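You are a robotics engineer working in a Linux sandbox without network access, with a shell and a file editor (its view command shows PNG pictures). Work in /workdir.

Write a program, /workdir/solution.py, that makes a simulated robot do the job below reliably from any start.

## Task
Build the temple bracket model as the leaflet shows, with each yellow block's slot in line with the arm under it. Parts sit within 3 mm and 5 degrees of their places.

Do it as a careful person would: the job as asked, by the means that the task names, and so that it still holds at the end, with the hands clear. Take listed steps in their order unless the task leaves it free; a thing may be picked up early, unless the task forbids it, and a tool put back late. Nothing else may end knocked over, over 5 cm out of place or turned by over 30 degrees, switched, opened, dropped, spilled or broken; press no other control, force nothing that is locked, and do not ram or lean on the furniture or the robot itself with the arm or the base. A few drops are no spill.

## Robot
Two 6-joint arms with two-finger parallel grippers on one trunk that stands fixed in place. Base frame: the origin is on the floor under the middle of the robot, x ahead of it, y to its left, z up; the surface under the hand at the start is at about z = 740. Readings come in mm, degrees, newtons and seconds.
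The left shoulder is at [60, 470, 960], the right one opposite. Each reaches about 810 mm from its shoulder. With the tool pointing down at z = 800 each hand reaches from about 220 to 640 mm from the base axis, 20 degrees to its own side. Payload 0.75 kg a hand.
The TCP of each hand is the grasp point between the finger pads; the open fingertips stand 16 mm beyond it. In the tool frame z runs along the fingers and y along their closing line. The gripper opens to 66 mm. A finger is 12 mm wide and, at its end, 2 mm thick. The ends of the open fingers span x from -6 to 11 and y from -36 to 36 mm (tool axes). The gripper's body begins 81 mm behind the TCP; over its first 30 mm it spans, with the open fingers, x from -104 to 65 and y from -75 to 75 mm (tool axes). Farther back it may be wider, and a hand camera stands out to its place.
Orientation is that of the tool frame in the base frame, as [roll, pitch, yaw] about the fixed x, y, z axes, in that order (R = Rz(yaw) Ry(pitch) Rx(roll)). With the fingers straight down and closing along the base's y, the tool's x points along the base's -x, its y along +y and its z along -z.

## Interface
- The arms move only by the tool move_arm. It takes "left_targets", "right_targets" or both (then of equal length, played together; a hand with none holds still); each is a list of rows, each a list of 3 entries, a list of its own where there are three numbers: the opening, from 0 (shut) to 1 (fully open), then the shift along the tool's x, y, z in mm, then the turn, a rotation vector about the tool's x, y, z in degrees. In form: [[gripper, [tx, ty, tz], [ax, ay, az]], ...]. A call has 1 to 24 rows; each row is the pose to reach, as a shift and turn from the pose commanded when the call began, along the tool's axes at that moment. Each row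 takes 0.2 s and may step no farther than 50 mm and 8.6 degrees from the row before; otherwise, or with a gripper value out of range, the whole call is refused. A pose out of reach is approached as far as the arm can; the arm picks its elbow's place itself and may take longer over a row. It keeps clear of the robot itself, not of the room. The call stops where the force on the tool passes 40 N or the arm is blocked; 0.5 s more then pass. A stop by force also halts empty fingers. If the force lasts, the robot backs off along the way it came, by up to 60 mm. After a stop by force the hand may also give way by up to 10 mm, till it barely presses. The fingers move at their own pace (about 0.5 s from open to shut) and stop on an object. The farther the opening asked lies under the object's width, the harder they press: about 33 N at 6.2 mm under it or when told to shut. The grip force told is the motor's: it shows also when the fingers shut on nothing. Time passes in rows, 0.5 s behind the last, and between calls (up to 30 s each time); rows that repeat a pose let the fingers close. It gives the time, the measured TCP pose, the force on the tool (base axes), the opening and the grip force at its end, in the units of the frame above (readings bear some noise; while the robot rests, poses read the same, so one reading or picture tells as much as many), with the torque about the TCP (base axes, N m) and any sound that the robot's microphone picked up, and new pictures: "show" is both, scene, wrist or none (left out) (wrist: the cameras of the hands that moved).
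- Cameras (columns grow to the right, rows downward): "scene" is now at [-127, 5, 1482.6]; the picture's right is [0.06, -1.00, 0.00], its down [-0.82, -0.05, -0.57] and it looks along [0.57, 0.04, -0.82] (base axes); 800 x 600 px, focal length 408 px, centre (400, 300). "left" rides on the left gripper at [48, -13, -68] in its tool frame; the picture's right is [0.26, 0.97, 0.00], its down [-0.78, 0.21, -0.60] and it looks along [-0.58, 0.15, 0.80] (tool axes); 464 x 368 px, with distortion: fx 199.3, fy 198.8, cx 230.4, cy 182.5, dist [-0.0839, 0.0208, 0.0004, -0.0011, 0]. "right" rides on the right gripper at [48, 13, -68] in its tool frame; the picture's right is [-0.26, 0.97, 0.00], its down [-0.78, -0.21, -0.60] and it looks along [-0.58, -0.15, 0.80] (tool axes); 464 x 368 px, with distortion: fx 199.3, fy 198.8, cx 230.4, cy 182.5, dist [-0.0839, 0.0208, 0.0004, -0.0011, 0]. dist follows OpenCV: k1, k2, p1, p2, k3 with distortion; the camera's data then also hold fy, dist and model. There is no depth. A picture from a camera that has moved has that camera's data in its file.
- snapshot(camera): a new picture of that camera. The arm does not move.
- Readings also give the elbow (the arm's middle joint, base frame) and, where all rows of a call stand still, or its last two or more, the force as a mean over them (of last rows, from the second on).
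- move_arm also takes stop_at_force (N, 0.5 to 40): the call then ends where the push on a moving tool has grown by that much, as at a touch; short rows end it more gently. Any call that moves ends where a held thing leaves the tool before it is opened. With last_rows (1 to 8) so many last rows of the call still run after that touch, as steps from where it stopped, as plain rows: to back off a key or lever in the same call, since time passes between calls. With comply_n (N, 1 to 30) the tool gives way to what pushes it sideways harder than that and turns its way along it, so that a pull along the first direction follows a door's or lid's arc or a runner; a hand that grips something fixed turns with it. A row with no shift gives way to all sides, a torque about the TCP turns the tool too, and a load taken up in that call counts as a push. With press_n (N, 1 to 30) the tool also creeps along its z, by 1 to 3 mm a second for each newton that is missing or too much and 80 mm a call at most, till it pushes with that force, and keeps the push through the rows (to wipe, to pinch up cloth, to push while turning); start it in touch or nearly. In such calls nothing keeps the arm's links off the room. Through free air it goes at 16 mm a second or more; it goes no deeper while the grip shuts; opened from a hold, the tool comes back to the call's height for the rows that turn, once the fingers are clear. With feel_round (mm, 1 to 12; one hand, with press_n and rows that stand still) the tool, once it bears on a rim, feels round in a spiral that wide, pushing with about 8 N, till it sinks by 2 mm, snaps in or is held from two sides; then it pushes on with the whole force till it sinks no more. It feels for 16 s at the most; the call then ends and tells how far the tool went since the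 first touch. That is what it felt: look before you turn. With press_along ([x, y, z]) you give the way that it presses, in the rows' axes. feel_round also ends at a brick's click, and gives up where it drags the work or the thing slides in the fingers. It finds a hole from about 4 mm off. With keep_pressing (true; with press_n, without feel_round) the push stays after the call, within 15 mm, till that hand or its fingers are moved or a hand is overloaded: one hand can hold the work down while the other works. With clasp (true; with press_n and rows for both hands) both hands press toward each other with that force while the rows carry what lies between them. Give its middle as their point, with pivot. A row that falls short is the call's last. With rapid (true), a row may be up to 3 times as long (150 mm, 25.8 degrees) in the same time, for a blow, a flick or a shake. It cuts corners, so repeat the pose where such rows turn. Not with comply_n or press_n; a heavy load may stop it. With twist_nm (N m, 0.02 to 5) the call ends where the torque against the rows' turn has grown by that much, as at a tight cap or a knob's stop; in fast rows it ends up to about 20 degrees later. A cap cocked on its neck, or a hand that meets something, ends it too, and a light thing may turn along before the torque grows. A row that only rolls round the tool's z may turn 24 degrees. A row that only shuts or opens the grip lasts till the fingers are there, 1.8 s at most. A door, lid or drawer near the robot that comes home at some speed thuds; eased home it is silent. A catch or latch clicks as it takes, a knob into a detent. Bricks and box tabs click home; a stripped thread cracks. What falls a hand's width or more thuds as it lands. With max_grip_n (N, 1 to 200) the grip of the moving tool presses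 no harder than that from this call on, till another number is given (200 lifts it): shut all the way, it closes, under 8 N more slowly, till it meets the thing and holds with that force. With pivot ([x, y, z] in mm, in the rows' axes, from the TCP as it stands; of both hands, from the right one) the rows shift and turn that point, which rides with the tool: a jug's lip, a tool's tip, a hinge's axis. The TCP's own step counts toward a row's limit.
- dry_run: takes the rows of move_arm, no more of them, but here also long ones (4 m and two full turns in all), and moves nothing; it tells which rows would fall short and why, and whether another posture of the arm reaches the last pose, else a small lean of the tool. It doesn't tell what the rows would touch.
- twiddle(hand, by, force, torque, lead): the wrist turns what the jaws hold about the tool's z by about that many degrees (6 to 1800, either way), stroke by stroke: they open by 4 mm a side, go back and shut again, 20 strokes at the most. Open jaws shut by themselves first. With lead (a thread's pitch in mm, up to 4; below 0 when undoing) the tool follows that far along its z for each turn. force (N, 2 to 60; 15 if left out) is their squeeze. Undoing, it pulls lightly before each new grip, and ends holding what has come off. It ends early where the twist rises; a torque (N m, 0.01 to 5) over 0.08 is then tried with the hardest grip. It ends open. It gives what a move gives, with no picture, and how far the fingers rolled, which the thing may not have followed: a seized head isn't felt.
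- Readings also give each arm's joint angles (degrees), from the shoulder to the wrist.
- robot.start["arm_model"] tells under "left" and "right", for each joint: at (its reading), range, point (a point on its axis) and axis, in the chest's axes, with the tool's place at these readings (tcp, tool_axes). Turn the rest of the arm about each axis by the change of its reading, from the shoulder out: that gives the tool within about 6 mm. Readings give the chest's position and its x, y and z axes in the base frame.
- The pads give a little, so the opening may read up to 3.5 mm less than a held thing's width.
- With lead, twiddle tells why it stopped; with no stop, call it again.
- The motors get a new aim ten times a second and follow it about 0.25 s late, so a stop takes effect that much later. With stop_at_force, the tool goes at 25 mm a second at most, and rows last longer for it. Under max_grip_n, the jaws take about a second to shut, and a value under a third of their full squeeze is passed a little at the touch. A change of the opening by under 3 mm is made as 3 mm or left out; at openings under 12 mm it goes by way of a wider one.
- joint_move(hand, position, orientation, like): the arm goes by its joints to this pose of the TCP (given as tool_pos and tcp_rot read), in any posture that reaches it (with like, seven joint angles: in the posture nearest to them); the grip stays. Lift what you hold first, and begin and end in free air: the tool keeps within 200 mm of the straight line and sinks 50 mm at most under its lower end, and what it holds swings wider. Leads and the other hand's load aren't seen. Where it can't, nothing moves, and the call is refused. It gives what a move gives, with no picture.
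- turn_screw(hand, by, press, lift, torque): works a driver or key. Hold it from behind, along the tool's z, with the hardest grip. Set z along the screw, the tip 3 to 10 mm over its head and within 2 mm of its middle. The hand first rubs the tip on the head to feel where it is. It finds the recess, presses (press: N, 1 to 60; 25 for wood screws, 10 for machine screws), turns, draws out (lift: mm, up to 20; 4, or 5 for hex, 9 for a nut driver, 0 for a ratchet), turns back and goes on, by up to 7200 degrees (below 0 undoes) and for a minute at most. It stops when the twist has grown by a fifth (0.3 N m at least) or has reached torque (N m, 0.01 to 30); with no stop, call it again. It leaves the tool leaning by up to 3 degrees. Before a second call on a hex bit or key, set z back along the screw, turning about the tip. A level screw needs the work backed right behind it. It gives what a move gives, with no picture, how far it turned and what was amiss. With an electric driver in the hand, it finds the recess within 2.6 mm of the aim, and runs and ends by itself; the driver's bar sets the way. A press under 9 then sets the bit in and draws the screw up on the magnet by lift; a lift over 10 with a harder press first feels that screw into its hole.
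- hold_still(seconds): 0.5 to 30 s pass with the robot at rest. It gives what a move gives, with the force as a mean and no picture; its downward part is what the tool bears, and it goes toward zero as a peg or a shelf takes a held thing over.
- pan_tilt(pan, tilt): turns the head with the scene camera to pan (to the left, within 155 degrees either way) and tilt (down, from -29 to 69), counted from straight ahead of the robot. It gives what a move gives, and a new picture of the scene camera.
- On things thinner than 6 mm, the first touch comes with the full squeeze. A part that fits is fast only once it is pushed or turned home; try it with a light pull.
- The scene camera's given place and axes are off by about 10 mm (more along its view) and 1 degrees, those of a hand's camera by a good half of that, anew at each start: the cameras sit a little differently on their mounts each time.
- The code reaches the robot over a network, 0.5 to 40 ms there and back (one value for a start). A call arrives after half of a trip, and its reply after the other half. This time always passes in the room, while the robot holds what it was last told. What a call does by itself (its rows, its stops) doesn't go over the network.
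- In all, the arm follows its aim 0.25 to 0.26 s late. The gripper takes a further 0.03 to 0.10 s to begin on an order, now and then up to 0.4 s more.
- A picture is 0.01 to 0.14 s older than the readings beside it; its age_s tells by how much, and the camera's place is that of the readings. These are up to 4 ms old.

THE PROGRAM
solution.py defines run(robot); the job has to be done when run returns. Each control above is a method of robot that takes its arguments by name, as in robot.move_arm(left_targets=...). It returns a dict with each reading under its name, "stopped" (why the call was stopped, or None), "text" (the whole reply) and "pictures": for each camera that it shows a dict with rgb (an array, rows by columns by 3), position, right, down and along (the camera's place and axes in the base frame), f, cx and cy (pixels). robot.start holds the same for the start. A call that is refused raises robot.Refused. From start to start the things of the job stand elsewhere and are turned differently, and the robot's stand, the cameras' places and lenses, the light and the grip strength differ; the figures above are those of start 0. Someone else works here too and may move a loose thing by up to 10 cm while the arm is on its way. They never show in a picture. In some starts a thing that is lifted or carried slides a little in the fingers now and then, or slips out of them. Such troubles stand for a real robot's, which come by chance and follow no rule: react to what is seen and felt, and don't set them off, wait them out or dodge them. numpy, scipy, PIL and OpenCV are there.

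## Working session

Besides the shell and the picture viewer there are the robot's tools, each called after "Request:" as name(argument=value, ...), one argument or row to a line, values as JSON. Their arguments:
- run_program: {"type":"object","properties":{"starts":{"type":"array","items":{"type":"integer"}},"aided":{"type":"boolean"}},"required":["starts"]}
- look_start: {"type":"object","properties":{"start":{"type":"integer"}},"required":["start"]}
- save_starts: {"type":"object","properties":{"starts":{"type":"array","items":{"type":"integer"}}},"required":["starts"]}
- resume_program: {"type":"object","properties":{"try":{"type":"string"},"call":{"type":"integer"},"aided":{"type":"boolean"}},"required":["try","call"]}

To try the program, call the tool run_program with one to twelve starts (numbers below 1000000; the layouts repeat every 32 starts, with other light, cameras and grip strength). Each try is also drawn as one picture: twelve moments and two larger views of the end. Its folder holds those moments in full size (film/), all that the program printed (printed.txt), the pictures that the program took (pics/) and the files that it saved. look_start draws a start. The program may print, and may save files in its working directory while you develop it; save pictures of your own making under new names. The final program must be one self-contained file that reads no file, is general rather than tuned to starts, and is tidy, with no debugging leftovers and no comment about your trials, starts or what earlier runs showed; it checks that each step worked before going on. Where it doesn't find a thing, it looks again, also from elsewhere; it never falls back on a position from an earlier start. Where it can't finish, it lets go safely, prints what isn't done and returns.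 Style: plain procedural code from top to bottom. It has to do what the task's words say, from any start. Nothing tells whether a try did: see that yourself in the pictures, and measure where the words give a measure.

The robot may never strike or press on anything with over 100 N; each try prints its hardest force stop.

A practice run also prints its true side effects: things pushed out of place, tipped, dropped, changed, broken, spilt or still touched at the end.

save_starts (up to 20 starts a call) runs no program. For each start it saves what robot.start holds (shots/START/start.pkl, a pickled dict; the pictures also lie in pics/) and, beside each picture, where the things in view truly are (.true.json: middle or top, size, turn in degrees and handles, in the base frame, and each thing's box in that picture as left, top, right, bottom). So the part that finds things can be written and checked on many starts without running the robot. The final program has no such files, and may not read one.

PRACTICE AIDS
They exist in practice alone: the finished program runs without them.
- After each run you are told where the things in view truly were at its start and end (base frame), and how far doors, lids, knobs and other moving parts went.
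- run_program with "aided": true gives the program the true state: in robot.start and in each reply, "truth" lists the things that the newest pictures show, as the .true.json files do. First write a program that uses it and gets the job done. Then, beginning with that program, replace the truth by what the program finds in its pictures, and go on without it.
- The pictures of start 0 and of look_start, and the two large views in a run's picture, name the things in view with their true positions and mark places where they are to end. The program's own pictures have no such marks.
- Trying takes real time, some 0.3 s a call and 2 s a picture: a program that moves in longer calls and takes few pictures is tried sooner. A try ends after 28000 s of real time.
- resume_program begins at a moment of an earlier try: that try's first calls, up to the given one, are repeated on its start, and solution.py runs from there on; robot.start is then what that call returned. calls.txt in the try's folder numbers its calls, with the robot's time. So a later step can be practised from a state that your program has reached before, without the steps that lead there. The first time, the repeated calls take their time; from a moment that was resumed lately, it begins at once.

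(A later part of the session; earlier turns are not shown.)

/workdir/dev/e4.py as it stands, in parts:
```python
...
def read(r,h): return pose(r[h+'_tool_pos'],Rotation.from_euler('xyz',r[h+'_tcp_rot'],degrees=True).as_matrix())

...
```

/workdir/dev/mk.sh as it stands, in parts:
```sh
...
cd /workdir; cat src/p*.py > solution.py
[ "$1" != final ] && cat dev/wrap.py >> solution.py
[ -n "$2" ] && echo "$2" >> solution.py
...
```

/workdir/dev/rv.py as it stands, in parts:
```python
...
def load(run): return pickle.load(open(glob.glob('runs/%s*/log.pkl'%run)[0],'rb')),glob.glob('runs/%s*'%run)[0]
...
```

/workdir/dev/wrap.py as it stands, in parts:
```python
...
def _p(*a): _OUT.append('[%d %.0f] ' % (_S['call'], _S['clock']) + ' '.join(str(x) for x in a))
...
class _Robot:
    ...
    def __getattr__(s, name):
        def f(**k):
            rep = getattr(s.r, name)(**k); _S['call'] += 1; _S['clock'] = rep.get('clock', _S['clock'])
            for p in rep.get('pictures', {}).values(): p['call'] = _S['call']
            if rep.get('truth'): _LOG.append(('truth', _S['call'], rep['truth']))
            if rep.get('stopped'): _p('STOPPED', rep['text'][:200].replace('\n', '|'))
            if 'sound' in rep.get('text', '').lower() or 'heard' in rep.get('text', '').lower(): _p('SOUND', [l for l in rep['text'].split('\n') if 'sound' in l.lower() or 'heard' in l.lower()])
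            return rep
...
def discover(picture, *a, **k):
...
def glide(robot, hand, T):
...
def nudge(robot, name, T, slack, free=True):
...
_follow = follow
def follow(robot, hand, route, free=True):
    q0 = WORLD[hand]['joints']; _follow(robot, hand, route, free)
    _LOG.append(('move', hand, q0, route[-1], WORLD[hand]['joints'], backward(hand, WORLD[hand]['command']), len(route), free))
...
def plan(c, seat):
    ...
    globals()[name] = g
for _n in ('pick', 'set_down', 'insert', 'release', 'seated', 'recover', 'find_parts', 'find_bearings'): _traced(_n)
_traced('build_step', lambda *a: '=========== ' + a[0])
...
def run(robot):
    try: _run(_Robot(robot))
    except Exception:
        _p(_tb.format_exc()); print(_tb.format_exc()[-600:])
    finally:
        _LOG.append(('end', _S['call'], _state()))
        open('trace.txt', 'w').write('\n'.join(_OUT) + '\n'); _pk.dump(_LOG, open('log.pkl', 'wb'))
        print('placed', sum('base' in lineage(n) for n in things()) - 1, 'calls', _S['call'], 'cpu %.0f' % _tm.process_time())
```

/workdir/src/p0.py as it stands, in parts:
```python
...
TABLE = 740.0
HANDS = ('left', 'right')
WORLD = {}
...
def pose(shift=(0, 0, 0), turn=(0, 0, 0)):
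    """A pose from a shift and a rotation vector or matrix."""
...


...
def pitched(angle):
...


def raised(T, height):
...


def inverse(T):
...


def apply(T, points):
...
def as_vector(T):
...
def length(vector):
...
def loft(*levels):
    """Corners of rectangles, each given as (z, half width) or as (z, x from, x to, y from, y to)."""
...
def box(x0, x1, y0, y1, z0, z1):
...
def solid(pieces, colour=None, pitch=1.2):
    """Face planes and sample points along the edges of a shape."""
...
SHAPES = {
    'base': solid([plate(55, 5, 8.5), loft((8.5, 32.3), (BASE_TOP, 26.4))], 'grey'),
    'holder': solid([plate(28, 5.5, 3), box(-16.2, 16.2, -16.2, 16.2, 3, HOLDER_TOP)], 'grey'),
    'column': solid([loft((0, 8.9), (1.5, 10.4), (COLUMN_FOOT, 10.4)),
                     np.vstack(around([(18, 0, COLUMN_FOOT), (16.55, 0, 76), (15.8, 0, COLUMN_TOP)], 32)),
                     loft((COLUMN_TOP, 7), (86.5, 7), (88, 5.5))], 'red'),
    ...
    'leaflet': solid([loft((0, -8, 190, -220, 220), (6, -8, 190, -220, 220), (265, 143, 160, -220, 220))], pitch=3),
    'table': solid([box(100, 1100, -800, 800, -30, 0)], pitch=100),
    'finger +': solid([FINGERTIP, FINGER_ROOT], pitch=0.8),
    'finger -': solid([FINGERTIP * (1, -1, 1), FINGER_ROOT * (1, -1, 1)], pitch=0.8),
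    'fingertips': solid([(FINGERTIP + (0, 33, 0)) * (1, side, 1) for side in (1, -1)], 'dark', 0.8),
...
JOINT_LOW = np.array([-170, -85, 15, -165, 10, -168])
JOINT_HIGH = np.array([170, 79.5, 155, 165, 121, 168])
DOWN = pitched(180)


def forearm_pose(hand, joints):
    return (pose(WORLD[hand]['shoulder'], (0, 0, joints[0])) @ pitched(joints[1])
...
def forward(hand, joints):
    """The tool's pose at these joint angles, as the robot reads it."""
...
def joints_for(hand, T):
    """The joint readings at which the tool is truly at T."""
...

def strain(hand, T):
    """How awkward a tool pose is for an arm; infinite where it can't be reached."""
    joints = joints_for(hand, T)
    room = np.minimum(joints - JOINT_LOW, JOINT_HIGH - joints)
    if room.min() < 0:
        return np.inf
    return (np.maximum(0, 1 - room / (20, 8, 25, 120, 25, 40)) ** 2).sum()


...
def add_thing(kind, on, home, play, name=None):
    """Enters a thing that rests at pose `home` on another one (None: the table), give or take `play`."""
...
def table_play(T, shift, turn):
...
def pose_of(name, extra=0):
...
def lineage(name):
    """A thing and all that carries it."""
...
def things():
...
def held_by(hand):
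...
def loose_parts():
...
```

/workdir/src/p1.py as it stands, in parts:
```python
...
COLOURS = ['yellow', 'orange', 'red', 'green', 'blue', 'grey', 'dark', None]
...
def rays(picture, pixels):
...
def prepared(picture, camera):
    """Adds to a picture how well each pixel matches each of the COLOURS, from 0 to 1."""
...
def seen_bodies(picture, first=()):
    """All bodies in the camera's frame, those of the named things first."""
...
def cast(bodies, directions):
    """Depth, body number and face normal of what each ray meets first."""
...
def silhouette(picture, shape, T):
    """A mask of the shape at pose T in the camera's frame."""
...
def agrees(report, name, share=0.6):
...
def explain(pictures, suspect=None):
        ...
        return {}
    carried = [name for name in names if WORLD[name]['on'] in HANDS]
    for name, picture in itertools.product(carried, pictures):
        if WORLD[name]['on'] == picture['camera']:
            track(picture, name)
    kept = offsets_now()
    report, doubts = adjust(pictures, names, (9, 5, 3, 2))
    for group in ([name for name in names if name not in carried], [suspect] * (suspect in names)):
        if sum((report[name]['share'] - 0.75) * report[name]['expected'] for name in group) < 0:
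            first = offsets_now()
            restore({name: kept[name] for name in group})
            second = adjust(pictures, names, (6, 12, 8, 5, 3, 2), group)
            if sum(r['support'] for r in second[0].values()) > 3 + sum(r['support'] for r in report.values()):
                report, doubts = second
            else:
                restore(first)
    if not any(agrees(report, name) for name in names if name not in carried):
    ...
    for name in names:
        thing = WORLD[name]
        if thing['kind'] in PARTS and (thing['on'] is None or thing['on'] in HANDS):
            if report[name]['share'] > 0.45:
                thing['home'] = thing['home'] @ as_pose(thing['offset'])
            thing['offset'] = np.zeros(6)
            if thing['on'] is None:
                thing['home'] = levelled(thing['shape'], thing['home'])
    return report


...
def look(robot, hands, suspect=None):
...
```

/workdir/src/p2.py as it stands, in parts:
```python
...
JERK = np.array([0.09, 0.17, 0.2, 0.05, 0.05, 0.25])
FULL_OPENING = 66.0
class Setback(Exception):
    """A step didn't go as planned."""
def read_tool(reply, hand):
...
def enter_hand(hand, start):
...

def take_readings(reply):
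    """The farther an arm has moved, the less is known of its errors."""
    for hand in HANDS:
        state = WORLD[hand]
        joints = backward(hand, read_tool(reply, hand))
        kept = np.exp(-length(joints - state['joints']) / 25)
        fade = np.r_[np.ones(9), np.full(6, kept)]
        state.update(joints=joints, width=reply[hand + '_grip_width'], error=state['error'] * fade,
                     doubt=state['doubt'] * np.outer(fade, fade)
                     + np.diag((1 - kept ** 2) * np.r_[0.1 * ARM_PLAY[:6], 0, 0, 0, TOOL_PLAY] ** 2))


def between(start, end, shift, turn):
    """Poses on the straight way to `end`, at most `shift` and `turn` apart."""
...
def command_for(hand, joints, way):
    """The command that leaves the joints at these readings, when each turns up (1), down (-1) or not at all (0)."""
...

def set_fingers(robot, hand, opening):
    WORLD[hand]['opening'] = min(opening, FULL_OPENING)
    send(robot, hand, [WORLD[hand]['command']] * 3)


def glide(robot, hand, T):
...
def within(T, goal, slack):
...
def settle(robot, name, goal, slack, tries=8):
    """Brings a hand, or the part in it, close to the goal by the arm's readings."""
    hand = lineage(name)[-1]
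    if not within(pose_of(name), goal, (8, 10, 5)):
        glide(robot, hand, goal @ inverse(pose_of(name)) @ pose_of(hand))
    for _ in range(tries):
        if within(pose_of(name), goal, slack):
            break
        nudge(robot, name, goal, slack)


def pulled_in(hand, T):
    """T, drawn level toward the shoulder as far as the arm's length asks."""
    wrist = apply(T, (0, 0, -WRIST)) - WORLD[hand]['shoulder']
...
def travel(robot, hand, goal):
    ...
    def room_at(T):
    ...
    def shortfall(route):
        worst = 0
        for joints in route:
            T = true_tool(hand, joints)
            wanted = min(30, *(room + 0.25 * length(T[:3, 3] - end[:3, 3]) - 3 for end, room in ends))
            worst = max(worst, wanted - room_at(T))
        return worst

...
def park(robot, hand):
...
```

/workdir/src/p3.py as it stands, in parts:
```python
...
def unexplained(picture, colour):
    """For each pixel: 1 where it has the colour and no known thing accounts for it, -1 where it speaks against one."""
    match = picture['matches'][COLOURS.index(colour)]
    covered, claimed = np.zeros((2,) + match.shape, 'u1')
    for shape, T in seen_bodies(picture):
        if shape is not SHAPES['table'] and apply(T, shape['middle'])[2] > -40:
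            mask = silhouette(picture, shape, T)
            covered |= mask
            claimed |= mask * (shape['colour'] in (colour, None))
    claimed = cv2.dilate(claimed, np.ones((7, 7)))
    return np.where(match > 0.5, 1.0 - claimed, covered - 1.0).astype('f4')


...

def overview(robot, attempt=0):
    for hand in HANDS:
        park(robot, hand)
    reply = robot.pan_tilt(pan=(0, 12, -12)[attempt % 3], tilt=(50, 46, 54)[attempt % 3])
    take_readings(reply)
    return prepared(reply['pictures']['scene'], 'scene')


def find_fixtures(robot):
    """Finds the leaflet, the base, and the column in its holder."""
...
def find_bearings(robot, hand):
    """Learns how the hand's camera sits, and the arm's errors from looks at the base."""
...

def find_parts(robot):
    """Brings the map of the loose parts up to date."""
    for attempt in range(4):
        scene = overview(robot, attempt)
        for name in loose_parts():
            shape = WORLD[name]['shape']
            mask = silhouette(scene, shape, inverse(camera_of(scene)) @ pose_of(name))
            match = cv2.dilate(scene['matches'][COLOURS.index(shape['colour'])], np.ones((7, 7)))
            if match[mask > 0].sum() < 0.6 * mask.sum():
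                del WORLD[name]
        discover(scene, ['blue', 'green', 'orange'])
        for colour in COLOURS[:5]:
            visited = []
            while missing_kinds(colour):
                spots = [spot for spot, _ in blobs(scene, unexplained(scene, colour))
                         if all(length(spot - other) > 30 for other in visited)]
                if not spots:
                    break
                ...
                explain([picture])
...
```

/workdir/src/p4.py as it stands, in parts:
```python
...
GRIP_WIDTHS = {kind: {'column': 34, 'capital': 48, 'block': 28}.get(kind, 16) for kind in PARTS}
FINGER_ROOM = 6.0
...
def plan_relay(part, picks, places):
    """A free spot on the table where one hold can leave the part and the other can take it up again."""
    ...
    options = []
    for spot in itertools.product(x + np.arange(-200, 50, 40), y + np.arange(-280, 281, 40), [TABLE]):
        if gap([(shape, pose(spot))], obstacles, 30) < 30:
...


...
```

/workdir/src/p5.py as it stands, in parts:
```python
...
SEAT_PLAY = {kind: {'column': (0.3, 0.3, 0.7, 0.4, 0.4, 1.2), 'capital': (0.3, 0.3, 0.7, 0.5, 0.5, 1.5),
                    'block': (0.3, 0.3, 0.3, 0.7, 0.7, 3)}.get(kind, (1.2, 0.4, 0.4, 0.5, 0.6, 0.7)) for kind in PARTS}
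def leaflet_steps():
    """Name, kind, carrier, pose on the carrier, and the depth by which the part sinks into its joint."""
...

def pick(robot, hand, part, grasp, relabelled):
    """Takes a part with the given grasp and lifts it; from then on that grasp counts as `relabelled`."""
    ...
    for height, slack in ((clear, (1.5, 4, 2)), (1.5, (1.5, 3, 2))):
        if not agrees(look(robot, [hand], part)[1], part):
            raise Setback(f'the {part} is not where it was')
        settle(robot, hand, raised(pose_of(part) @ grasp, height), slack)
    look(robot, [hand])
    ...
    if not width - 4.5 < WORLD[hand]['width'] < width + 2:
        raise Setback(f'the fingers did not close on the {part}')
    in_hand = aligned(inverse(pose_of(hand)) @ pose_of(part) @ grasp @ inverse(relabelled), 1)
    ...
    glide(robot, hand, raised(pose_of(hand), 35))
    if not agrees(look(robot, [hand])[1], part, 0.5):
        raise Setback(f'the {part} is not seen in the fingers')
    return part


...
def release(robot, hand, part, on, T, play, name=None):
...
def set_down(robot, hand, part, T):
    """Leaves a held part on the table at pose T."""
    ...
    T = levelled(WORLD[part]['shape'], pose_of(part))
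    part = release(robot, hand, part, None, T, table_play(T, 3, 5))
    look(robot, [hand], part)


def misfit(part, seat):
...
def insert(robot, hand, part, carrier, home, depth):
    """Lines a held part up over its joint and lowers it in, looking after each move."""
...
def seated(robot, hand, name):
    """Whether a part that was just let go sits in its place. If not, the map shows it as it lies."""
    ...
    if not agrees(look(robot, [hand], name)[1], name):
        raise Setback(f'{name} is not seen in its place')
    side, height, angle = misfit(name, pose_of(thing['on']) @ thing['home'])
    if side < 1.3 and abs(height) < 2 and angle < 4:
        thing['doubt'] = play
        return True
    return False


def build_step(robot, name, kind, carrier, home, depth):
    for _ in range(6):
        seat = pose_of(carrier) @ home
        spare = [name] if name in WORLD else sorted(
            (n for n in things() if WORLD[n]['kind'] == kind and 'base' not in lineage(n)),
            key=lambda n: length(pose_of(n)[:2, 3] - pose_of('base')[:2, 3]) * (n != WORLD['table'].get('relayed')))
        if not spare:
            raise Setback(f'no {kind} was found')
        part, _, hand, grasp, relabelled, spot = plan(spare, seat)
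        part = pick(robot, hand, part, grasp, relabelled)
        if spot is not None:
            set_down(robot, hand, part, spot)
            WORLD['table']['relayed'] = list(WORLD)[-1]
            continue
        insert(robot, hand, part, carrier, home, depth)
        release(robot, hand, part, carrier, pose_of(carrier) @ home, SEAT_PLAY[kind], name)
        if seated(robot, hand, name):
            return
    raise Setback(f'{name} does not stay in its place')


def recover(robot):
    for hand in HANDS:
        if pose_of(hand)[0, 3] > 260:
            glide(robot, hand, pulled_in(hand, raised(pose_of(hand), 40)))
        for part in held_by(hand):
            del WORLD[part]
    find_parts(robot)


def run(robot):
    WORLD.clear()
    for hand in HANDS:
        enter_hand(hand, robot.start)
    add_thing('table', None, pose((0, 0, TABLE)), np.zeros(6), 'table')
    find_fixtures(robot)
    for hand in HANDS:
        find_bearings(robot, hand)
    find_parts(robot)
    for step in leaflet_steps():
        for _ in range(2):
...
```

```bash
cd /workdir && python3 - <<'E'
s=open('src/p0.py').read()
s=s.replace("""    'table': solid([box(100, 1100, -800, 800, -30, 0)], pitch=100),
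""","""    'table': solid([box(100, 1100, -800, 800, -30, 0)], pitch=100),
    'trunk': solid([box(-200, 165, -600, 600, 0, 95)], pitch=100),
""")
s=s.replace('''def strain(hand, T):
    """How awkward a tool pose is for an arm; infinite where it can't be reached."""
    joints = joints_for(hand, T)
    room = np.minimum(joints - JOINT_LOW, JOINT_HIGH - joints)
    if room.min() < 0:
''','''def meets_trunk(hand, joints):
    """Whether the robot would stop short of these readings to keep the hand off its own body."""
    x, _, z = apply(forward(hand, joints), HAND_OUTLINE).T
    return ((x < 190) & (z < 868)).any()


def strain(hand, T):
    """How awkward a tool pose is for an arm; infinite where it can't be reached."""
    joints = joints_for(hand, T)
    room = np.minimum(joints - JOINT_LOW, JOINT_HIGH - joints)
    if room.min() < 0 or meets_trunk(hand, joints):
''')
s=s.replace("""DOWN = pitched(180)
""","""DOWN = pitched(180)
HAND_OUTLINE = np.vstack([loft((16, -5, 10, -36, 36), (-30, -20, 17, -55, 55), (-55, -28, 66, -60, 60)),
                          *SHAPES['palm']['pieces']])
""")
open('src/p0.py','w').write(s)

s=open('src/p1.py').read()
s=s.replace("(report[name]['share'] - 0.75)","(report[name]['share'] - 0.68)")
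open('src/p1.py','w').write(s)

s=open('src/p2.py').read()
old=s[s.index("def follow(robot"):s.index("def set_fingers")]
new='''def renew_command(robot, hand):
    """Rows count from the pose commanded last. Where that isn't known, this commands the present one anew."""
    state = WORLD[hand]
    state['command'] = command_for(hand, state['joints'], 0)
    angles = Rotation.from_matrix(state['command'][:3, :3]).as_euler('xyz', degrees=True)
    try:
        take_readings(robot.joint_move(hand=hand, position=state['command'][:3, 3].tolist(), orientation=angles.tolist()))
    except robot.Refused:
        pass


def follow(robot, hand, route, free=True):
    """Runs an arm through a list of joint readings. In free air, what it falls short by tells its lag."""
    state = WORLD[hand]
    if state['command'] is None:
        renew_command(robot, hand)
    commands, at, way = [state['command']], state['joints'], np.zeros(6)
    for joints in route:
        turns = abs(joints - at) > JERK / 2
        at, way = np.where(turns, joints, at), np.where(turns, np.sign(joints - at), way)
        commands += between(commands[-1], command_for(hand, at, way), 45, 7)
    for first in range(1, len(commands), 16):
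        send(robot, hand, commands[first:first + 16])
    if free and abs(state['joints'] - at).max() > 2:
        state['command'] = None
    elif free:
        state['lag'] += 0.3 * np.array([way > 0, way < 0]) * (state['joints'] - at).clip(-0.6, 0.6)
        state['lag'] = state['lag'].clip(-0.8, 0.8)


def send(robot, hand, commands):
    state = WORLD[hand]
    steps = [as_vector(inverse(state['command']) @ command) for command in commands]
    rows = [[state['opening'] / FULL_OPENING, step[:3].tolist(), step[3:].tolist()] for step in steps]
    reply = robot.move_arm(**{hand + '_targets': rows})
    take_readings(reply)
    state['command'] = read_tool(reply, hand) if reply['stopped'] else commands[-1]
    for name in held_by(hand):
        if state['width'] < GRIP_WIDTHS[WORLD[name]['kind']] - 8:
            del WORLD[name]
            raise Setback(f'the {name} has slipped out of the fingers')
    if reply['stopped']:
        raise Setback(f'the {hand} arm was stopped ({reply["stopped"]})')


'''
s=s.replace(old,new)
s=s.replace("""    WORLD[hand]['opening'] = min(opening, FULL_OPENING)
    send(""","""    WORLD[hand]['opening'] = min(opening, FULL_OPENING)
    if WORLD[hand]['command'] is None:
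        renew_command(robot, hand)
    send(""")
s=s.replace("""            break
        nudge(robot, name, goal, slack)
""","""            break
        nudge(robot, name, goal, slack)
    if not within(pose_of(name), goal, np.add(slack, (3, 4, 2))):
        raise Setback(f'the {hand} hand does not get to its place')
""")
s=s.replace("""            worst = max(worst, wanted - room_at(T))
""","""            worst = max(worst, np.inf if meets_trunk(hand, joints) else wanted - room_at(T))
""")
open('src/p2.py','w').write(s)

s=open('src/p3.py').read()
s=s.replace("if shape is not SHAPES['table'] and apply(T, shape['middle'])[2] > -40:","if shape['radius'] < 500 and apply(T, shape['middle'])[2] > -40:")
s=s.replace('''    take_readings(reply)
    return prepared(reply['pictures']['scene'], 'scene')
''','''    take_readings(reply)
    picture = prepared(reply['pictures']['scene'], 'scene')
    total = -1e-3 * (np.mgrid[-15:16, -15:16] ** 2).sum(0)
    for shape, T in seen_bodies(picture):
        if shape['colour']:
            match = np.pad(picture['matches'][COLOURS.index(shape['colour'])], 15)
            total += cv2.matchTemplate(match, silhouette(picture, shape, T).astype('f4'), cv2.TM_CCORR)
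    down, right = np.array(np.unravel_index(total.argmax(), total.shape)) - 15
    return {**picture, 'cx': picture['cx'] + right, 'cy': picture['cy'] + down}
''')
s=s.replace('''def overview(robot, attempt=0):
''','''def overview(robot, attempt=0):
    """A picture from the head, its centre shifted so that the map lies on it."""
''')
old=s[s.index("        for name in loose_parts():\n            shape = WORLD[name]['shape']\n            mask"):s.index("        discover(scene, ['blue', 'green', 'orange'])\n        for colour")]
new='''        for name in loose_parts():
            if not shows(scene, name):
                del WORLD[name]
'''
s=s.replace(old,new)
s=s.replace('''def find_parts(robot):''','''def shows(picture, name):
    """Whether the picture has a thing's colour where the map lets it be seen."""
    bodies = seen_bodies(picture, [name])
    pixels = np.argwhere(silhouette(picture, *bodies[0]))[:, ::-1]
    if len(pixels):
        pixels = pixels[cast(bodies, rays(picture, pixels))[1] == 0]
    match = cv2.dilate(picture['matches'][COLOURS.index(bodies[0][0]['colour'])], np.ones((5, 5)))
    return match[pixels[:, 1], pixels[:, 0]].sum() >= 0.6 * len(pixels) - 5


def find_parts(robot):''')
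open('src/p3.py','w').write(s)

s=open('src/p4.py').read()
s=s.replace("x + np.arange(-200, 50, 40), y + np.arange(-280, 281, 40), [TABLE]):","np.arange(280, x + 50, 40), y + np.arange(-280, 281, 40), [TABLE]):")
open('src/p4.py','w').write(s)

s=open('src/p5.py').read()
s=s.replace("""        if not agrees(look(robot, [hand], part)[1], part):
            raise Setback(f'the {part} is not where it was')
""","""        if not agrees(look(robot, [hand], part)[1], part, 0.55):
            forget(part)
            raise Setback(f'the {part} is not where it was')
""")
s=s.replace("""        raise Setback(f'the fingers did not close on the {part}')""","""        forget(part)
        raise Setback(f'the fingers did not close on the {part}')""")
s=s.replace("""    if not agrees(look(robot, [hand])[1], part, 0.5):
        raise Setback(f'the {part} is not seen in the fingers')
    return part""","""    see_held(robot, hand, part)
    return part""")
s=s.replace("""        if not agrees(look(robot, [hand])[1], part, 0.5):
            raise Setback(f'the {part} is not seen in the fingers')
""","""        see_held(robot, hand, part)
""")
s=s.replace('''def pick(robot''','''def forget(part):
    """Takes a part out of the map, with all that it carries."""
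    for name in [name for name in things() if part in lineage(name)]:
        del WORLD[name]


def see_held(robot, hand, part):
    if not agrees(look(robot, [hand])[1], part, 0.45):
        raise Setback(f'the {part} is not seen in the fingers')


def pick(robot''')
s=s.replace("""    part = release(robot, hand, part, None, T, table_play(T, 3, 5))
    look(robot, [hand], part)
""","""    part = release(robot, hand, part, None, T, table_play(T, 3, 5))
    look(robot, [hand], part)
    return part
""")
s=s.replace("""        raise Setback(f'{name} is not seen in its place')""","""        forget(name)
        raise Setback(f'{name} is not seen in its place')""")
s=s.replace("if side < 1.3 and abs(height) < 2 and angle < 4:","if side < 1.8 and abs(height) < 2.5 and angle < 4:")
old=s[s.index("def build_step"):]
new='''def build_step(robot, name, kind, carrier, home, depth):
    candidates = [name] if name in WORLD else sorted(
        (n for n in things() if WORLD[n]['kind'] == kind and 'base' not in lineage(n)),
        key=lambda n: length(pose_of(n)[:2, 3] - pose_of('base')[:2, 3]))
    if not candidates:
        raise Setback(f'no {kind} was found')
    for _ in range(6):
        part, _, hand, grasp, relabelled, spot = plan(candidates, pose_of(carrier) @ home)
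        part = pick(robot, hand, part, grasp, relabelled)
        if spot is not None:
            candidates = [set_down(robot, hand, part, spot)]
            continue
        insert(robot, hand, part, carrier, home, depth)
        candidates = [release(robot, hand, part, carrier, pose_of(carrier) @ home, SEAT_PLAY[kind], name)]
        if seated(robot, hand, name):
            return
    raise Setback(f'{name} does not stay in its place')


def free_hands(robot):
    """Lifts both hands clear. What they hold is left on a free spot of the table."""
    for hand in HANDS:
        if pose_of(hand)[2, 3] < 990:
            if not held_by(hand) and WORLD[hand]['opening'] == 0:
                set_fingers(robot, hand, WORLD[hand]['width'] + 2 * FINGER_ROOM)
            glide(robot, hand, pulled_in(hand, raised(pose_of(hand), 35)))
        for part in held_by(hand):
            hold = [(0, hand, inverse(WORLD[part]['home']))]
            spots = plan_relay(part, hold, hold)
            if not spots:
                raise Setback(f'there is no room to put the {part} down')
            set_down(robot, hand, part, spots[0][-1] @ spots[0][3] @ WORLD[part]['home'])


def steps_left():
    return [step for step in leaflet_steps() if not WORLD.get(step[0], {}).get('seated')]


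def run(robot):
    WORLD.clear()
    for hand in HANDS:
        enter_hand(hand, robot.start)
    for name in ('table', 'trunk'):
        add_thing(name, None, pose((0, 0, TABLE)), np.zeros(6), name)
    find_fixtures(robot)
    for hand in HANDS:
        find_bearings(robot, hand)
    for _ in range(6):
        try:
            free_hands(robot)
            find_parts(robot)
            for step in steps_left():
                build_step(robot, *step)
            break
        except Setback as setback:
            print(f'{setback}; looking again')
    for hand in HANDS:
        park(robot, hand)
'''
s=s.replace(old,new)
s=s.replace("""        thing['doubt'] = play
        return True""","""        thing.update(doubt=play, seated=True)
        return True""")
open('src/p5.py','w').write(s)
s=open('dev/wrap.py').read()
s=s.replace("'recover', ","'free_hands', ")
s=s.replace("_p('STOPPED', rep['text'][:200].replace('\\n', '|'))","_p('STOPPED', rep['stopped'], rep['left_ft_force'], rep['right_ft_force'])")
s=s.replace("            return rep\n        return f","            if 'short' in rep.get('text', '').replace('short blue', '').replace('short green', ''): _p('SHORT', [l[:200] for l in rep['text'].split('\\n') if 'short' in l])\n            return rep\n        return f")
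s=s.replace("print('placed', sum('base' in lineage(n) for n in things()) - 1,","print('placed', 20 - len(steps_left()),")
open('dev/wrap.py','w').write(s)
E
grep -n "table" src/p*.py | grep "'table'"; dev/mk.sh
```

```text
src/p0.py:138:    'table': solid([box(100, 1100, -800, 800, -30, 0)], pitch=100),
src/p4.py:36:        rest = gap(bodies[2:], obstacles + bodies_of(['table']), rest)
src/p4.py:49:    obstacles = bodies_of(name for name in things() if name not in (part, 'table'))
src/p4.py:68:    obstacles = bodies_of(name for name in things() if name not in (part, 'table'))
src/p5.py:192:    for name in ('table', 'trunk'):
1500 solution.py
```

Request:
run_program(
  starts=[1,0,2,13],
  aided=true,
)

```text
start 1: the program ran to its end; ended at 173 s after 148 calls; force stops 0; side effects: dg column is still touched; picture: runs/019_start1/film.png
truly, at the start (base frame, mm): red column middle [320.0, -145.0, 789.0], turned -90.0 degrees; capital block middle [324.0, -268.0, 754.0], turned -88.0 degrees; short blue arm middle [370.0, 28.0, 753.0], turned -104.0 degrees; short green arm middle [350.0, 160.0, 753.0], turned -104.0 degrees; bearing block middle [496.0, -96.0, 749.0], turned -87.0 degrees; bearing block middle [428.0, -94.0, 749.0], turned -58.0 degrees; bearing block middle [401.0, -202.0, 749.0], turned -68.0 degrees; bearing block middle [381.0, -361.0, 749.0], turned -93.0 degrees; middle blue arm middle [341.0, 315.0, 753.0], turned -97.0 degrees; middle green arm middle [401.0, 292.0, 753.0], turned -90.0 degrees; bearing block middle [603.0, -118.0, 749.0], turned -94.0 degrees; bearing block middle [478.0, -188.0, 749.0], turned -115.0 degrees; bearing block middle [417.0, -300.0, 749.0], turned -67.0 degrees; bearing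 block middle [467.0, -315.0, 749.0], turned -89.0 degrees; long blue arm middle [450.0, 260.0, 753.0], turned -91.0 degrees; long green arm middle [530.0, 238.0, 753.0], turned -75.0 degrees
truly, at the end (base frame, mm): red column middle [230.0, 470.0, 994.0], turned -10.0 degrees; capital block middle [324.0, -268.0, 754.0], turned -88.0 degrees; short blue arm middle [370.0, 28.0, 753.0], turned -104.0 degrees; short green arm middle [350.0, 160.0, 753.0], turned -104.0 degrees; bearing block middle [496.0, -96.0, 749.0], turned -87.0 degrees; bearing block middle [428.0, -94.0, 749.0], turned -58.0 degrees; bearing block middle [401.0, -202.0, 749.0], turned -68.0 degrees; bearing block middle [381.0, -361.0, 749.0], turned -93.0 degrees; middle blue arm middle [341.0, 315.0, 753.0], turned -97.0 degrees; middle green arm middle [401.0, 292.0, 753.0], turned -90.0 degrees; bearing block middle [603.0, -118.0, 749.0], turned -94.0 degrees; bearing block middle [478.0, -188.0, 749.0], turned -115.0 degrees; bearing block middle [417.0, -300.0, 749.0], turned -67.0 degrees; bearing block middle [467.0, -315.0, 749.0], turned -89.0 degrees; long blue arm middle [450.0, 260.0, 753.0], turned -91.0 degrees; long green arm middle [530.0, 238.0, 753.0], turned -75.0 degrees
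the column 1 does not go into its joint; looking again
there is no room to put the column 1 down; looking again
there is no room to put the column 1 down; looking again
there is no room to put the column 1 down; looking again
there is no room to put the column 1 down; looking again
there is no room to put the column 1 down; looking again
placed 0 calls 148 cpu 15

start 0: the program ran to its end; ended at 389 s after 193 calls; force stops 0; side effects: none; picture: runs/019_start0/film.png
truly, at the start (base frame, mm): red column middle [370.0, -95.0, 789.0], turned -90.0 degrees; capital block middle [401.0, -238.0, 754.0], turned -98.0 degrees; short blue arm middle [310.0, 70.0, 753.0], turned -85.0 degrees; short green arm middle [320.0, 279.0, 753.0], turned -75.0 degrees; bearing block middle [418.0, -5.0, 749.0], turned -80.0 degrees; bearing block middle [411.0, -175.0, 749.0], turned -65.0 degrees; bearing block middle [465.0, -191.0, 749.0], turned -95.0 degrees; bearing block middle [462.0, -236.0, 749.0], turned -92.0 degrees; middle blue arm middle [387.0, 232.0, 753.0], turned -91.0 degrees; middle green arm middle [437.0, 305.0, 753.0], turned -93.0 degrees; bearing block middle [500.0, -102.0, 749.0], turned -91.0 degrees; bearing block middle [520.0, -152.0, 749.0], turned -84.0 degrees; bearing block middle [437.0, -107.0, 749.0], turned -66.0 degrees; bearing block middle [437.0, -321.0, 749.0], turned -68.0 degrees; long blue arm middle [506.0, 393.0, 753.0], turned -85.0 degrees; long green arm middle [637.0, 323.0, 753.0], turned -55.0 degrees
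truly, at the end (base frame, mm): red column middle [520.0, 80.0, 795.0], turned 0.0 degrees; short blue arm middle [310.0, 70.0, 753.0], turned -85.0 degrees; short green arm middle [320.0, 279.0, 753.0], turned -75.0 degrees; bearing block middle [418.0, -5.0, 749.0], turned -80.0 degrees; bearing block middle [411.0, -175.0, 749.0], turned -65.0 degrees; bearing block middle [465.0, -191.0, 749.0], turned -95.0 degrees; bearing block middle [462.0, -236.0, 749.0], turned -92.0 degrees; middle blue arm middle [387.0, 232.0, 753.0], turned -91.0 degrees; middle green arm middle [437.0, 305.0, 753.0], turned -93.0 degrees; bearing block middle [500.0, -102.0, 749.0], turned -91.0 degrees; bearing block middle [520.0, -152.0, 749.0], turned -84.0 degrees; bearing block middle [437.0, -107.0, 749.0], turned -66.0 degrees; bearing block middle [437.0, -321.0, 749.0], turned -68.0 degrees; long blue arm middle [506.0, 393.0, 753.0], turned -85.0 degrees; long green arm middle [637.0, 323.0, 753.0], turned -55.0 degrees; bearing block middle [622.0, -55.0, 749.0], turned -54.0 degrees
the capital 1 is not where it was; looking again
no capital was found; looking again
no capital was found; looking again
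no capital was found; looking again
ne 1472, in follow
    _LOG.append(('move', hand, q0, route[-1], WORLD[hand]['joints'], backward(hand, WORLD[hand]['command']), len(route), free))
                                                                     ~~~~~~~~^^^^^^^^^^^^^^^^^^^^^^^^^^^^^^
  File "solution.py", line 192, in backward
    wrist = apply(T, (0, 0, -WRIST)) - WORLD[hand]['shoulder']
            ~~~~~^^^^^^^^^^^^^^^^^^^
  File "solution.py", line 47, in apply
    return np.asarray(points, float) @ T[:3, :3].T + T[:3, 3]
                                       ~^^^^^^^^
TypeError: 'NoneType' object is not subscriptable

placed 1 calls 193 cpu 20

start 2: the program ran to its end; ended at 206 s after 181 calls; force stops 0; side effects: none; picture: runs/019_start2/film.png
truly, at the start (base frame, mm): red column middle [320.0, -245.0, 789.0], turned -90.0 degrees; capital block middle [293.0, -370.0, 754.0], turned -98.0 degrees; short blue arm middle [284.0, 18.0, 753.0], turned -85.0 degrees; short green arm middle [260.0, 144.0, 753.0], turned -89.0 degrees; bearing block middle [426.0, -222.0, 749.0], turned -82.0 degrees; bearing block middle [381.0, -320.0, 749.0], turned -109.0 degrees; bearing block middle [410.0, -376.0, 749.0], turned -103.0 degrees; bearing block middle [324.0, -445.0, 749.0], turned -65.0 degrees; middle blue arm middle [345.0, 161.0, 753.0], turned -90.0 degrees; middle green arm middle [399.0, 135.0, 753.0], turned -102.0 degrees; bearing block middle [590.0, -242.0, 749.0], turned -105.0 degrees; bearing block middle [596.0, -324.0, 749.0], turned -81.0 degrees; bearing block middle [442.0, -326.0, 749.0], turned -97.0 degrees; bearing block middle [387.0, -456.0, 749.0], turned -92.0 degrees; long blue arm middle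 [466.0, 187.0, 753.0], turned -96.0 degrees; long green arm middle [537.0, 232.0, 753.0], turned -84.0 degrees
truly, at the end (base frame, mm): red column middle [470.0, -70.0, 795.0], turned -180.0 degrees; capital block middle [470.0, -70.0, 842.0], turned 0.0 degrees; short blue arm middle [470.0, -70.0, 858.0], turned -90.0 degrees; short green arm middle [260.0, 144.0, 753.0], turned -89.0 degrees; bearing block middle [426.0, -222.0, 749.0], turned -82.0 degrees; bearing block middle [381.0, -320.0, 749.0], turned -109.0 degrees; bearing block middle [410.0, -376.0, 749.0], turned -103.0 degrees; bearing block middle [324.0, -445.0, 749.0], turned -65.0 degrees; middle blue arm middle [345.0, 161.0, 753.0], turned -90.0 degrees; middle green arm middle [399.0, 135.0, 753.0], turned -102.0 degrees; bearing block middle [590.0, -242.0, 749.0], turned -105.0 degrees; bearing block middle [596.0, -324.0, 749.0], turned -81.0 degrees; bearing block middle [442.0, -326.0, 749.0], turned -97.0 degrees; bearing block middle [387.0, -456.0, 749.0], turned -92.0 degrees; long blue arm middle [466.0, 187.0, 753.0], turned -96.0 degrees; long green arm middle [537.0, 232.0, 753.0], turned -84.0 degrees
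no grasp is free; looking again
no grasp is free; looking again
no grasp is free; looking again
no grasp is free; looking again
no grasp is free; looking again
no grasp is free; looking again
placed 3 calls 181 cpu 26

start 13: the program ran to its end; ended at 482 s after 340 calls; force stops 0; side effects: none; picture: runs/019_start13/film.png
truly, at the start (base frame, mm): red column middle [320.0, -345.0, 789.0], turned -90.0 degrees; capital block middle [334.0, -433.0, 754.0], turned -105.0 degrees; short blue arm middle [317.0, -144.0, 753.0], turned -122.0 degrees; short green arm middle [299.0, 75.0, 753.0], turned -87.0 degrees; bearing block middle [478.0, -260.0, 749.0], turned -87.0 degrees; bearing block middle [419.0, -362.0, 749.0], turned -63.0 degrees; bearing block middle [415.0, -433.0, 749.0], turned -93.0 degrees; bearing block middle [329.0, -525.0, 749.0], turned -74.0 degrees; middle blue arm middle [346.0, 74.0, 753.0], turned -86.0 degrees; middle green arm middle [393.0, 107.0, 753.0], turned -93.0 degrees; bearing block middle [568.0, -288.0, 749.0], turned -86.0 degrees; bearing block middle [394.0, -297.0, 749.0], turned -103.0 degrees; bearing block middle [597.0, -348.0, 749.0], turned -123.0 degrees; bearing block middle [484.0, -448.0, 749.0], turned -91.0 degrees; long blue arm middle [485.0, 98.0, 753.0], turned -86.0 degrees; long green arm middle [576.0, -29.0, 753.0], turned -84.0 degrees
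truly, at the end (base frame, mm): red column middle [470.0, -170.0, 795.0], turned 0.0 degrees; capital block middle [470.0, -170.0, 842.0], turned 0.0 degrees; short blue arm middle [470.0, -170.0, 858.0], turned -90.0 degrees; short green arm middle [471.0, -170.0, 858.0], turned -179.0 degrees; bearing block middle [510.0, -169.0, 874.0], turned -179.0 degrees; bearing block middle [419.0, -362.0, 749.0], turned -63.0 degrees; bearing block middle [415.0, -433.0, 749.0], turned -93.0 degrees; bearing block middle [329.0, -525.0, 749.0], turned -74.0 degrees; middle blue arm middle [346.0, 74.0, 753.0], turned -86.0 degrees; middle green arm middle [393.0, 107.0, 753.0], turned -93.0 degrees; bearing block middle [470.0, -209.0, 874.0], turned 90.0 degrees; bearing block middle [471.0, -130.0, 874.0], turned 90.0 degrees; bearing block middle [597.0, -348.0, 749.0], turned -123.0 degrees; bearing block middle [484.0, -448.0, 749.0], turned -91.0 degrees; long blue arm middle [485.0, 98.0, 753.0], turned -86.0 degrees; long green arm middle [576.0, -29.0, 753.0], turned -84.0 degrees
the block 3 is not seen in the fingers; looking again
the middle blue 1 is not where it was; looking again
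the middle blue 1 is not where it was; looking again
the middle blue 1 is not where it was; looking again
the middle blue 1 is not where it was; looking again
the middle blue 1 is not where it was; looking again
placed 8 calls 340 cpu 50
```

```bash
cd /workdir && cat > dev/tr.sh <<'E'
#!/bin/bash
# tr.sh RUN from to [pattern to drop]
awk -F'[][ ]' -v a=$2 -v b=$3 '$2>=a && $2<=b' /workdir/runs/$1/trace.txt | grep -v "${4:-XXXX}" | sed -e 's/  */ /g' -e 's/\[ /[/g' -e "s/[()']//g" | cut -c1-${W:-130}
E
chmod +x dev/tr.sh; dev/tr.sh 019_start1 48 150 "look\|nudge.*\] $" | head -60; grep -n "SETBACK\|SHORT\|STOP" runs/019_start0/trace.txt | cut -c1-250 | head
```

```text
[50 97] glide [0.6 -0.1 -35.7] err [-0.6 0.3 -1. 0.4 -0.1 -0.2]
[53 100] glide [0. 0. 35.] err [0. 1.3 -2.9 0.6 0.1 -0.1]
[54 100] insert 
[54 100] travel left, [447.5 31.9 862.4], [-54.6 55.4 53.3 27. 56.6 -68.5]
[57 107] misfit [-3.4 -2.5 40. -0.1 -0.2 -0.8] side 3.4
[58 108] glide [3.6 2.3 -19. ] err [-2.3 0.9 -3. 0.2 0.5 0.1]
[66 113] misfit [-0.2 -0.6 18.4 -0.3 -0.2 0.2] side 0.6
[67 114] nudge [0.2 0.6 -4.4] err [1.6 -0.5 1.2 -0.1 -0.5 -0. ] contact
[68 114] misfit [1.2 -0.3 15.2 -0. -0.4 -0. ] side 1.2
[69 116] nudge [-1.2 0.3 -9. ] err [0.9 -1. 8.5 -0. -0.4 -0.1] contact
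[70 116] misfit [0.8 -0.8 14.8 -0.1 -0.3 -0. ] side 0.8
[71 117] nudge [-0.8 0.8 -10.5] err [1.4 -0.9 10.5 -0. -0.4 -0. ] contact
[72 117] misfit [0.7 -0.8 14.8 -0. 0.1 0.1] side 0.8
[73 118] nudge [-0.7 0.8 -12. ] err [3.5 -1. 12.1 0.1 -0.5 0.1] contact
[74 118] misfit [0.7 -0.8 15.2 0.3 2.5 0.1] side 0.8
[75 119] nudge [-0.7 0.8 -13.5] err [6.2 -1.1 13.9 -0.6 0. -0.2] contact
[76 119] misfit [0.8 -0.6 15.5 -0.2 5.6 -0.2] side 0.8
[77 120] nudge [-0.8 0.6 -15. ] err [6.2 -1.3 14.8 -0.8 1.1 -0.7] contact
[78 120] misfit [0.8 -0.6 15.7 -0.5 6.5 -0.6] side 0.8
[79 121] glide [-8.9 0. 5. ] err [-0.5 0.3 -0.1 -0.3 0.4 0.4]
[81 122] misfit [-0.9 -0.1 20.6 -0.2 0.3 -0.1] side 0.9
[82 123] nudge [0.9 0.1 -6.6] err [0.1 -1.4 1.7 -0.6 -0.1 -0.5] contact
[83 123] misfit [0.1 -1.4 15.5 -0.5 0. -0.5] side 1.4
[84 124] nudge [-0.1 1.4 -9. ] err [2.4 -1.1 8.4 -0.6 -0.5 -0.4] contact
[85 124] misfit [1.4 -1.1 14.9 -0.8 0.4 0.3] side 1.4
[86 125] nudge [-1.4 1.1 -10.5] err [3.8 -1.2 10.9 -0.7 -0.1 -0. ] contact
[87 125] misfit [1.4 -1.1 15.2 -0.6 2.4 0.1] side 1.4
[88 126] nudge [-1.4 1.1 -12. ] err [5.6 -1. 12. 0.2 0. 0.2] contact
[89 126] misfit [1.6 -0.9 15.6 0.2 4. 0.4] side 1.6
[98 132] misfit [0.1 -0.3 20.4 0.2 1.5 -0.3] side 0.3
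[99 134] nudge [-0.1 0.3 -6.4] err [0.3 -2.1 1.8 -0.7 1.4 -0. ] contact
[100 134] misfit [0.4 -1.7 16. -0.5 1.5 -0.7] side 1.7
[105 137] misfit [0.4 -0.5 19.9 -0.3 -0.1 0.6] side 0.5
[106 138] nudge [-0.4 0.5 -5.9] err [0.4 -0.3 0.3 0.2 -0.1 0.1] contact
[107 138] misfit [0.6 -0.3 14.2 0.1 -0.1 0.4] side 0.6
[108 139] nudge [-0.6 0.3 -9. ] err [3.3 -0.5 9. 0.1 -0.8 0.4] contact
[109 139] misfit [1. -0.4 14.6 0.1 1.3 0.6] side 1.0
[110 140] nudge [-1. 0.4 -10.5] err [3.5 -0.6 10.8 0.2 0.6 0.4] contact
[111 140] misfit [0.8 -0.2 15. 0.5 3.2 0.5] side 0.8
[112 141] nudge [-0.8 0.2 -12. ] err [4.2 -0.3 12. 1. 0.5 0.9] contact
[113 141] misfit [0.5 -0.2 15.1 1. 4. 0.8] side 0.5
[114 142] nudge [-0.5 0.2 -13.5] err [5.5 0.1 13.5 1.2 0.4 1.7] contact
[115 142] misfit [0.9 0.1 15.2 1.5 4.6 0.8] side 0.9
[116 143] nudge [-0.9 -0.1 -15. ] err [5.6 0.6 12.5 1.3 0.8 1.8] contact
[117 143] misfit [-0.9 0.2 13.4 1.2 7.1 1.6] side 0.9
[118 144] nudge [0.9 -0.2 -15. ] err [6.3 0.1 14.4 0. 1.1 1.4] contact
[119 144] misfit [-1. 0.1 13.3 -0.1 9.6 1.6] side 1.0
[120 146] glide [-9.8 0.1 6.2] err [-1.8 -0.1 -2. -0.1 0.3 0.3]
[123 148] misfit [-1.9 -1.1 22.7 -0.2 -0.1 0.5] side 1.9
[129 152] misfit [-1.5 -0.7 22.7 -0.2 0.3 0.4] side 1.5
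[132 154] misfit [-0.8 0.4 20.9 -0. -0.5 0.3] side 0.8
[133 155] nudge [0.8 -0.4 -6.9] err [-2.3 -1.2 2.2 -0. 0.8 -0.1] contact
[134 155] misfit [-2.8 -1.2 15.8 -0.1 1.1 -0.3] side 2.8
[136 156] misfit [-0.3 -0.3 22.4 0.1 -0.1 0.1] side 0.3
[137 157] nudge [0.3 0.3 -8.4] err [0.3 -1.4 4. -0.3 -0.9 -0.4] contact
[138 157] misfit [0.1 -1.5 18. -0.2 -1. -0.6] side 1.5
[140 158] misfit [-0.6 -1. 21.5 -0.5 -0.4 0. ] side 1.0
[141 159] nudge [0.6 1. -7.5] err [-0.1 -1.9 3.9 -0.4 -1.2 -0.6] contact
[141 159] SETBACK in insert the column 1 does not go into its joint
[141 159] SETBACK in build_step the column 1 does not go into its joint
99:[94 156] SETBACK in pick the capital 1 is not where it was
100:[94 156] SETBACK in build_step the capital 1 is not where it was
125:[119 214] SETBACK in build_step no capital was found
150:[144 273] SETBACK in build_step no capital was found
175:[169 331] SETBACK in build_step no capital was found
```

```bash
cd /workdir && dev/tr.sh 019_start0 88 119 "travel"; python3 dev/rv.py 019_start0 94 94b 99 99n; python3 - <<'E'
import pickle
L=pickle.load(open('/workdir/runs/019_start0/log.pkl','rb'));seen=set()
for l in L:
    if l[0]=='truth':
        for t in l[2]:
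            if 'capital' in t['name'] and str(t['centre']) not in seen: seen.add(str(t['centre'])); print(l[1],t['centre'],t['yaw'],t['tilt'])
E
```

```text
[88 143] glide [0. 0. 38.] err [0.4 0.2 0.1 0.1 0. -0.4]
[89 143] look r, [0.2 0.2 0.1 0.2 0. -0.1] 0.4s holder:85/0.68 sB1:24/0.52 capital1:176/0.00
[89 143] plan capital 1 [278.9 -116.8 0.3] cost 0.0 left tcp [0. 0.9 25.5] z [-0. -0.3 -0.9] relay None 0.1s
[89 143] pick 
[94 156] look l, [0.1 -0.3 -1.3 0.5 -0. -0.3] 0.3s k4:52/0.69 k7:16/0.68 k12:16/0.66 capital1:158/0.00
[94 156] SETBACK in pick the capital 1 is not where it was
[94 156] SETBACK in build_step the capital 1 is not where it was
[94 156] free_hands 
[95 158] glide [0. 0. 35.] err [1. -1.5 0.1 -0.2 -0.2 0.2]
[95 158] find_parts 
[98 165] discover scene []
[101 172] look l, [4. 2.2 1.7 -0.2 0.3 -0. ] 0.1s k2:50/0.73
[101 172] discover left []
[104 179] discover scene []
[107 186] look r, [-1.9 -4.3 -0.1 0.2 -0.3 -0.1] 0.1s mG1:13/0.70
[107 186] discover right []
[110 194] discover scene []
[113 200] look l, [0.2 0.1 0.3 -0. 0. 0.2] 0.1s 
[113 200] discover left []
[116 207] discover scene []
[119 214] look r, [0.2 -0.6 0.7 -0.2 0.1 0. ] 0.1s 
[119 214] discover right []
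[119 214] build_step =========== the capital
[119 214] SETBACK in build_step no capital was found
[119 214] free_hands 
1 [401.0, -238.0, 754.0] -98.0 0
79 [403.0, -239.0, 755.0] -98.0 0
80 [405.0, -238.0, 790.0] -99.0 1
81 [405.0, -238.0, 791.0] -99.0 1
82 [332.0, -161.0, 826.0] -148.0 5
83 [279.0, -119.0, 782.0] -180.0 0
85 [279.0, -119.0, 758.0] -180.0 0
86 [279.0, -118.0, 755.0] -180.0 1
87 [27.0, -208.0, 60.0] -173.0 3
88 [26.0, -208.0, 60.0] -173.0 0
```

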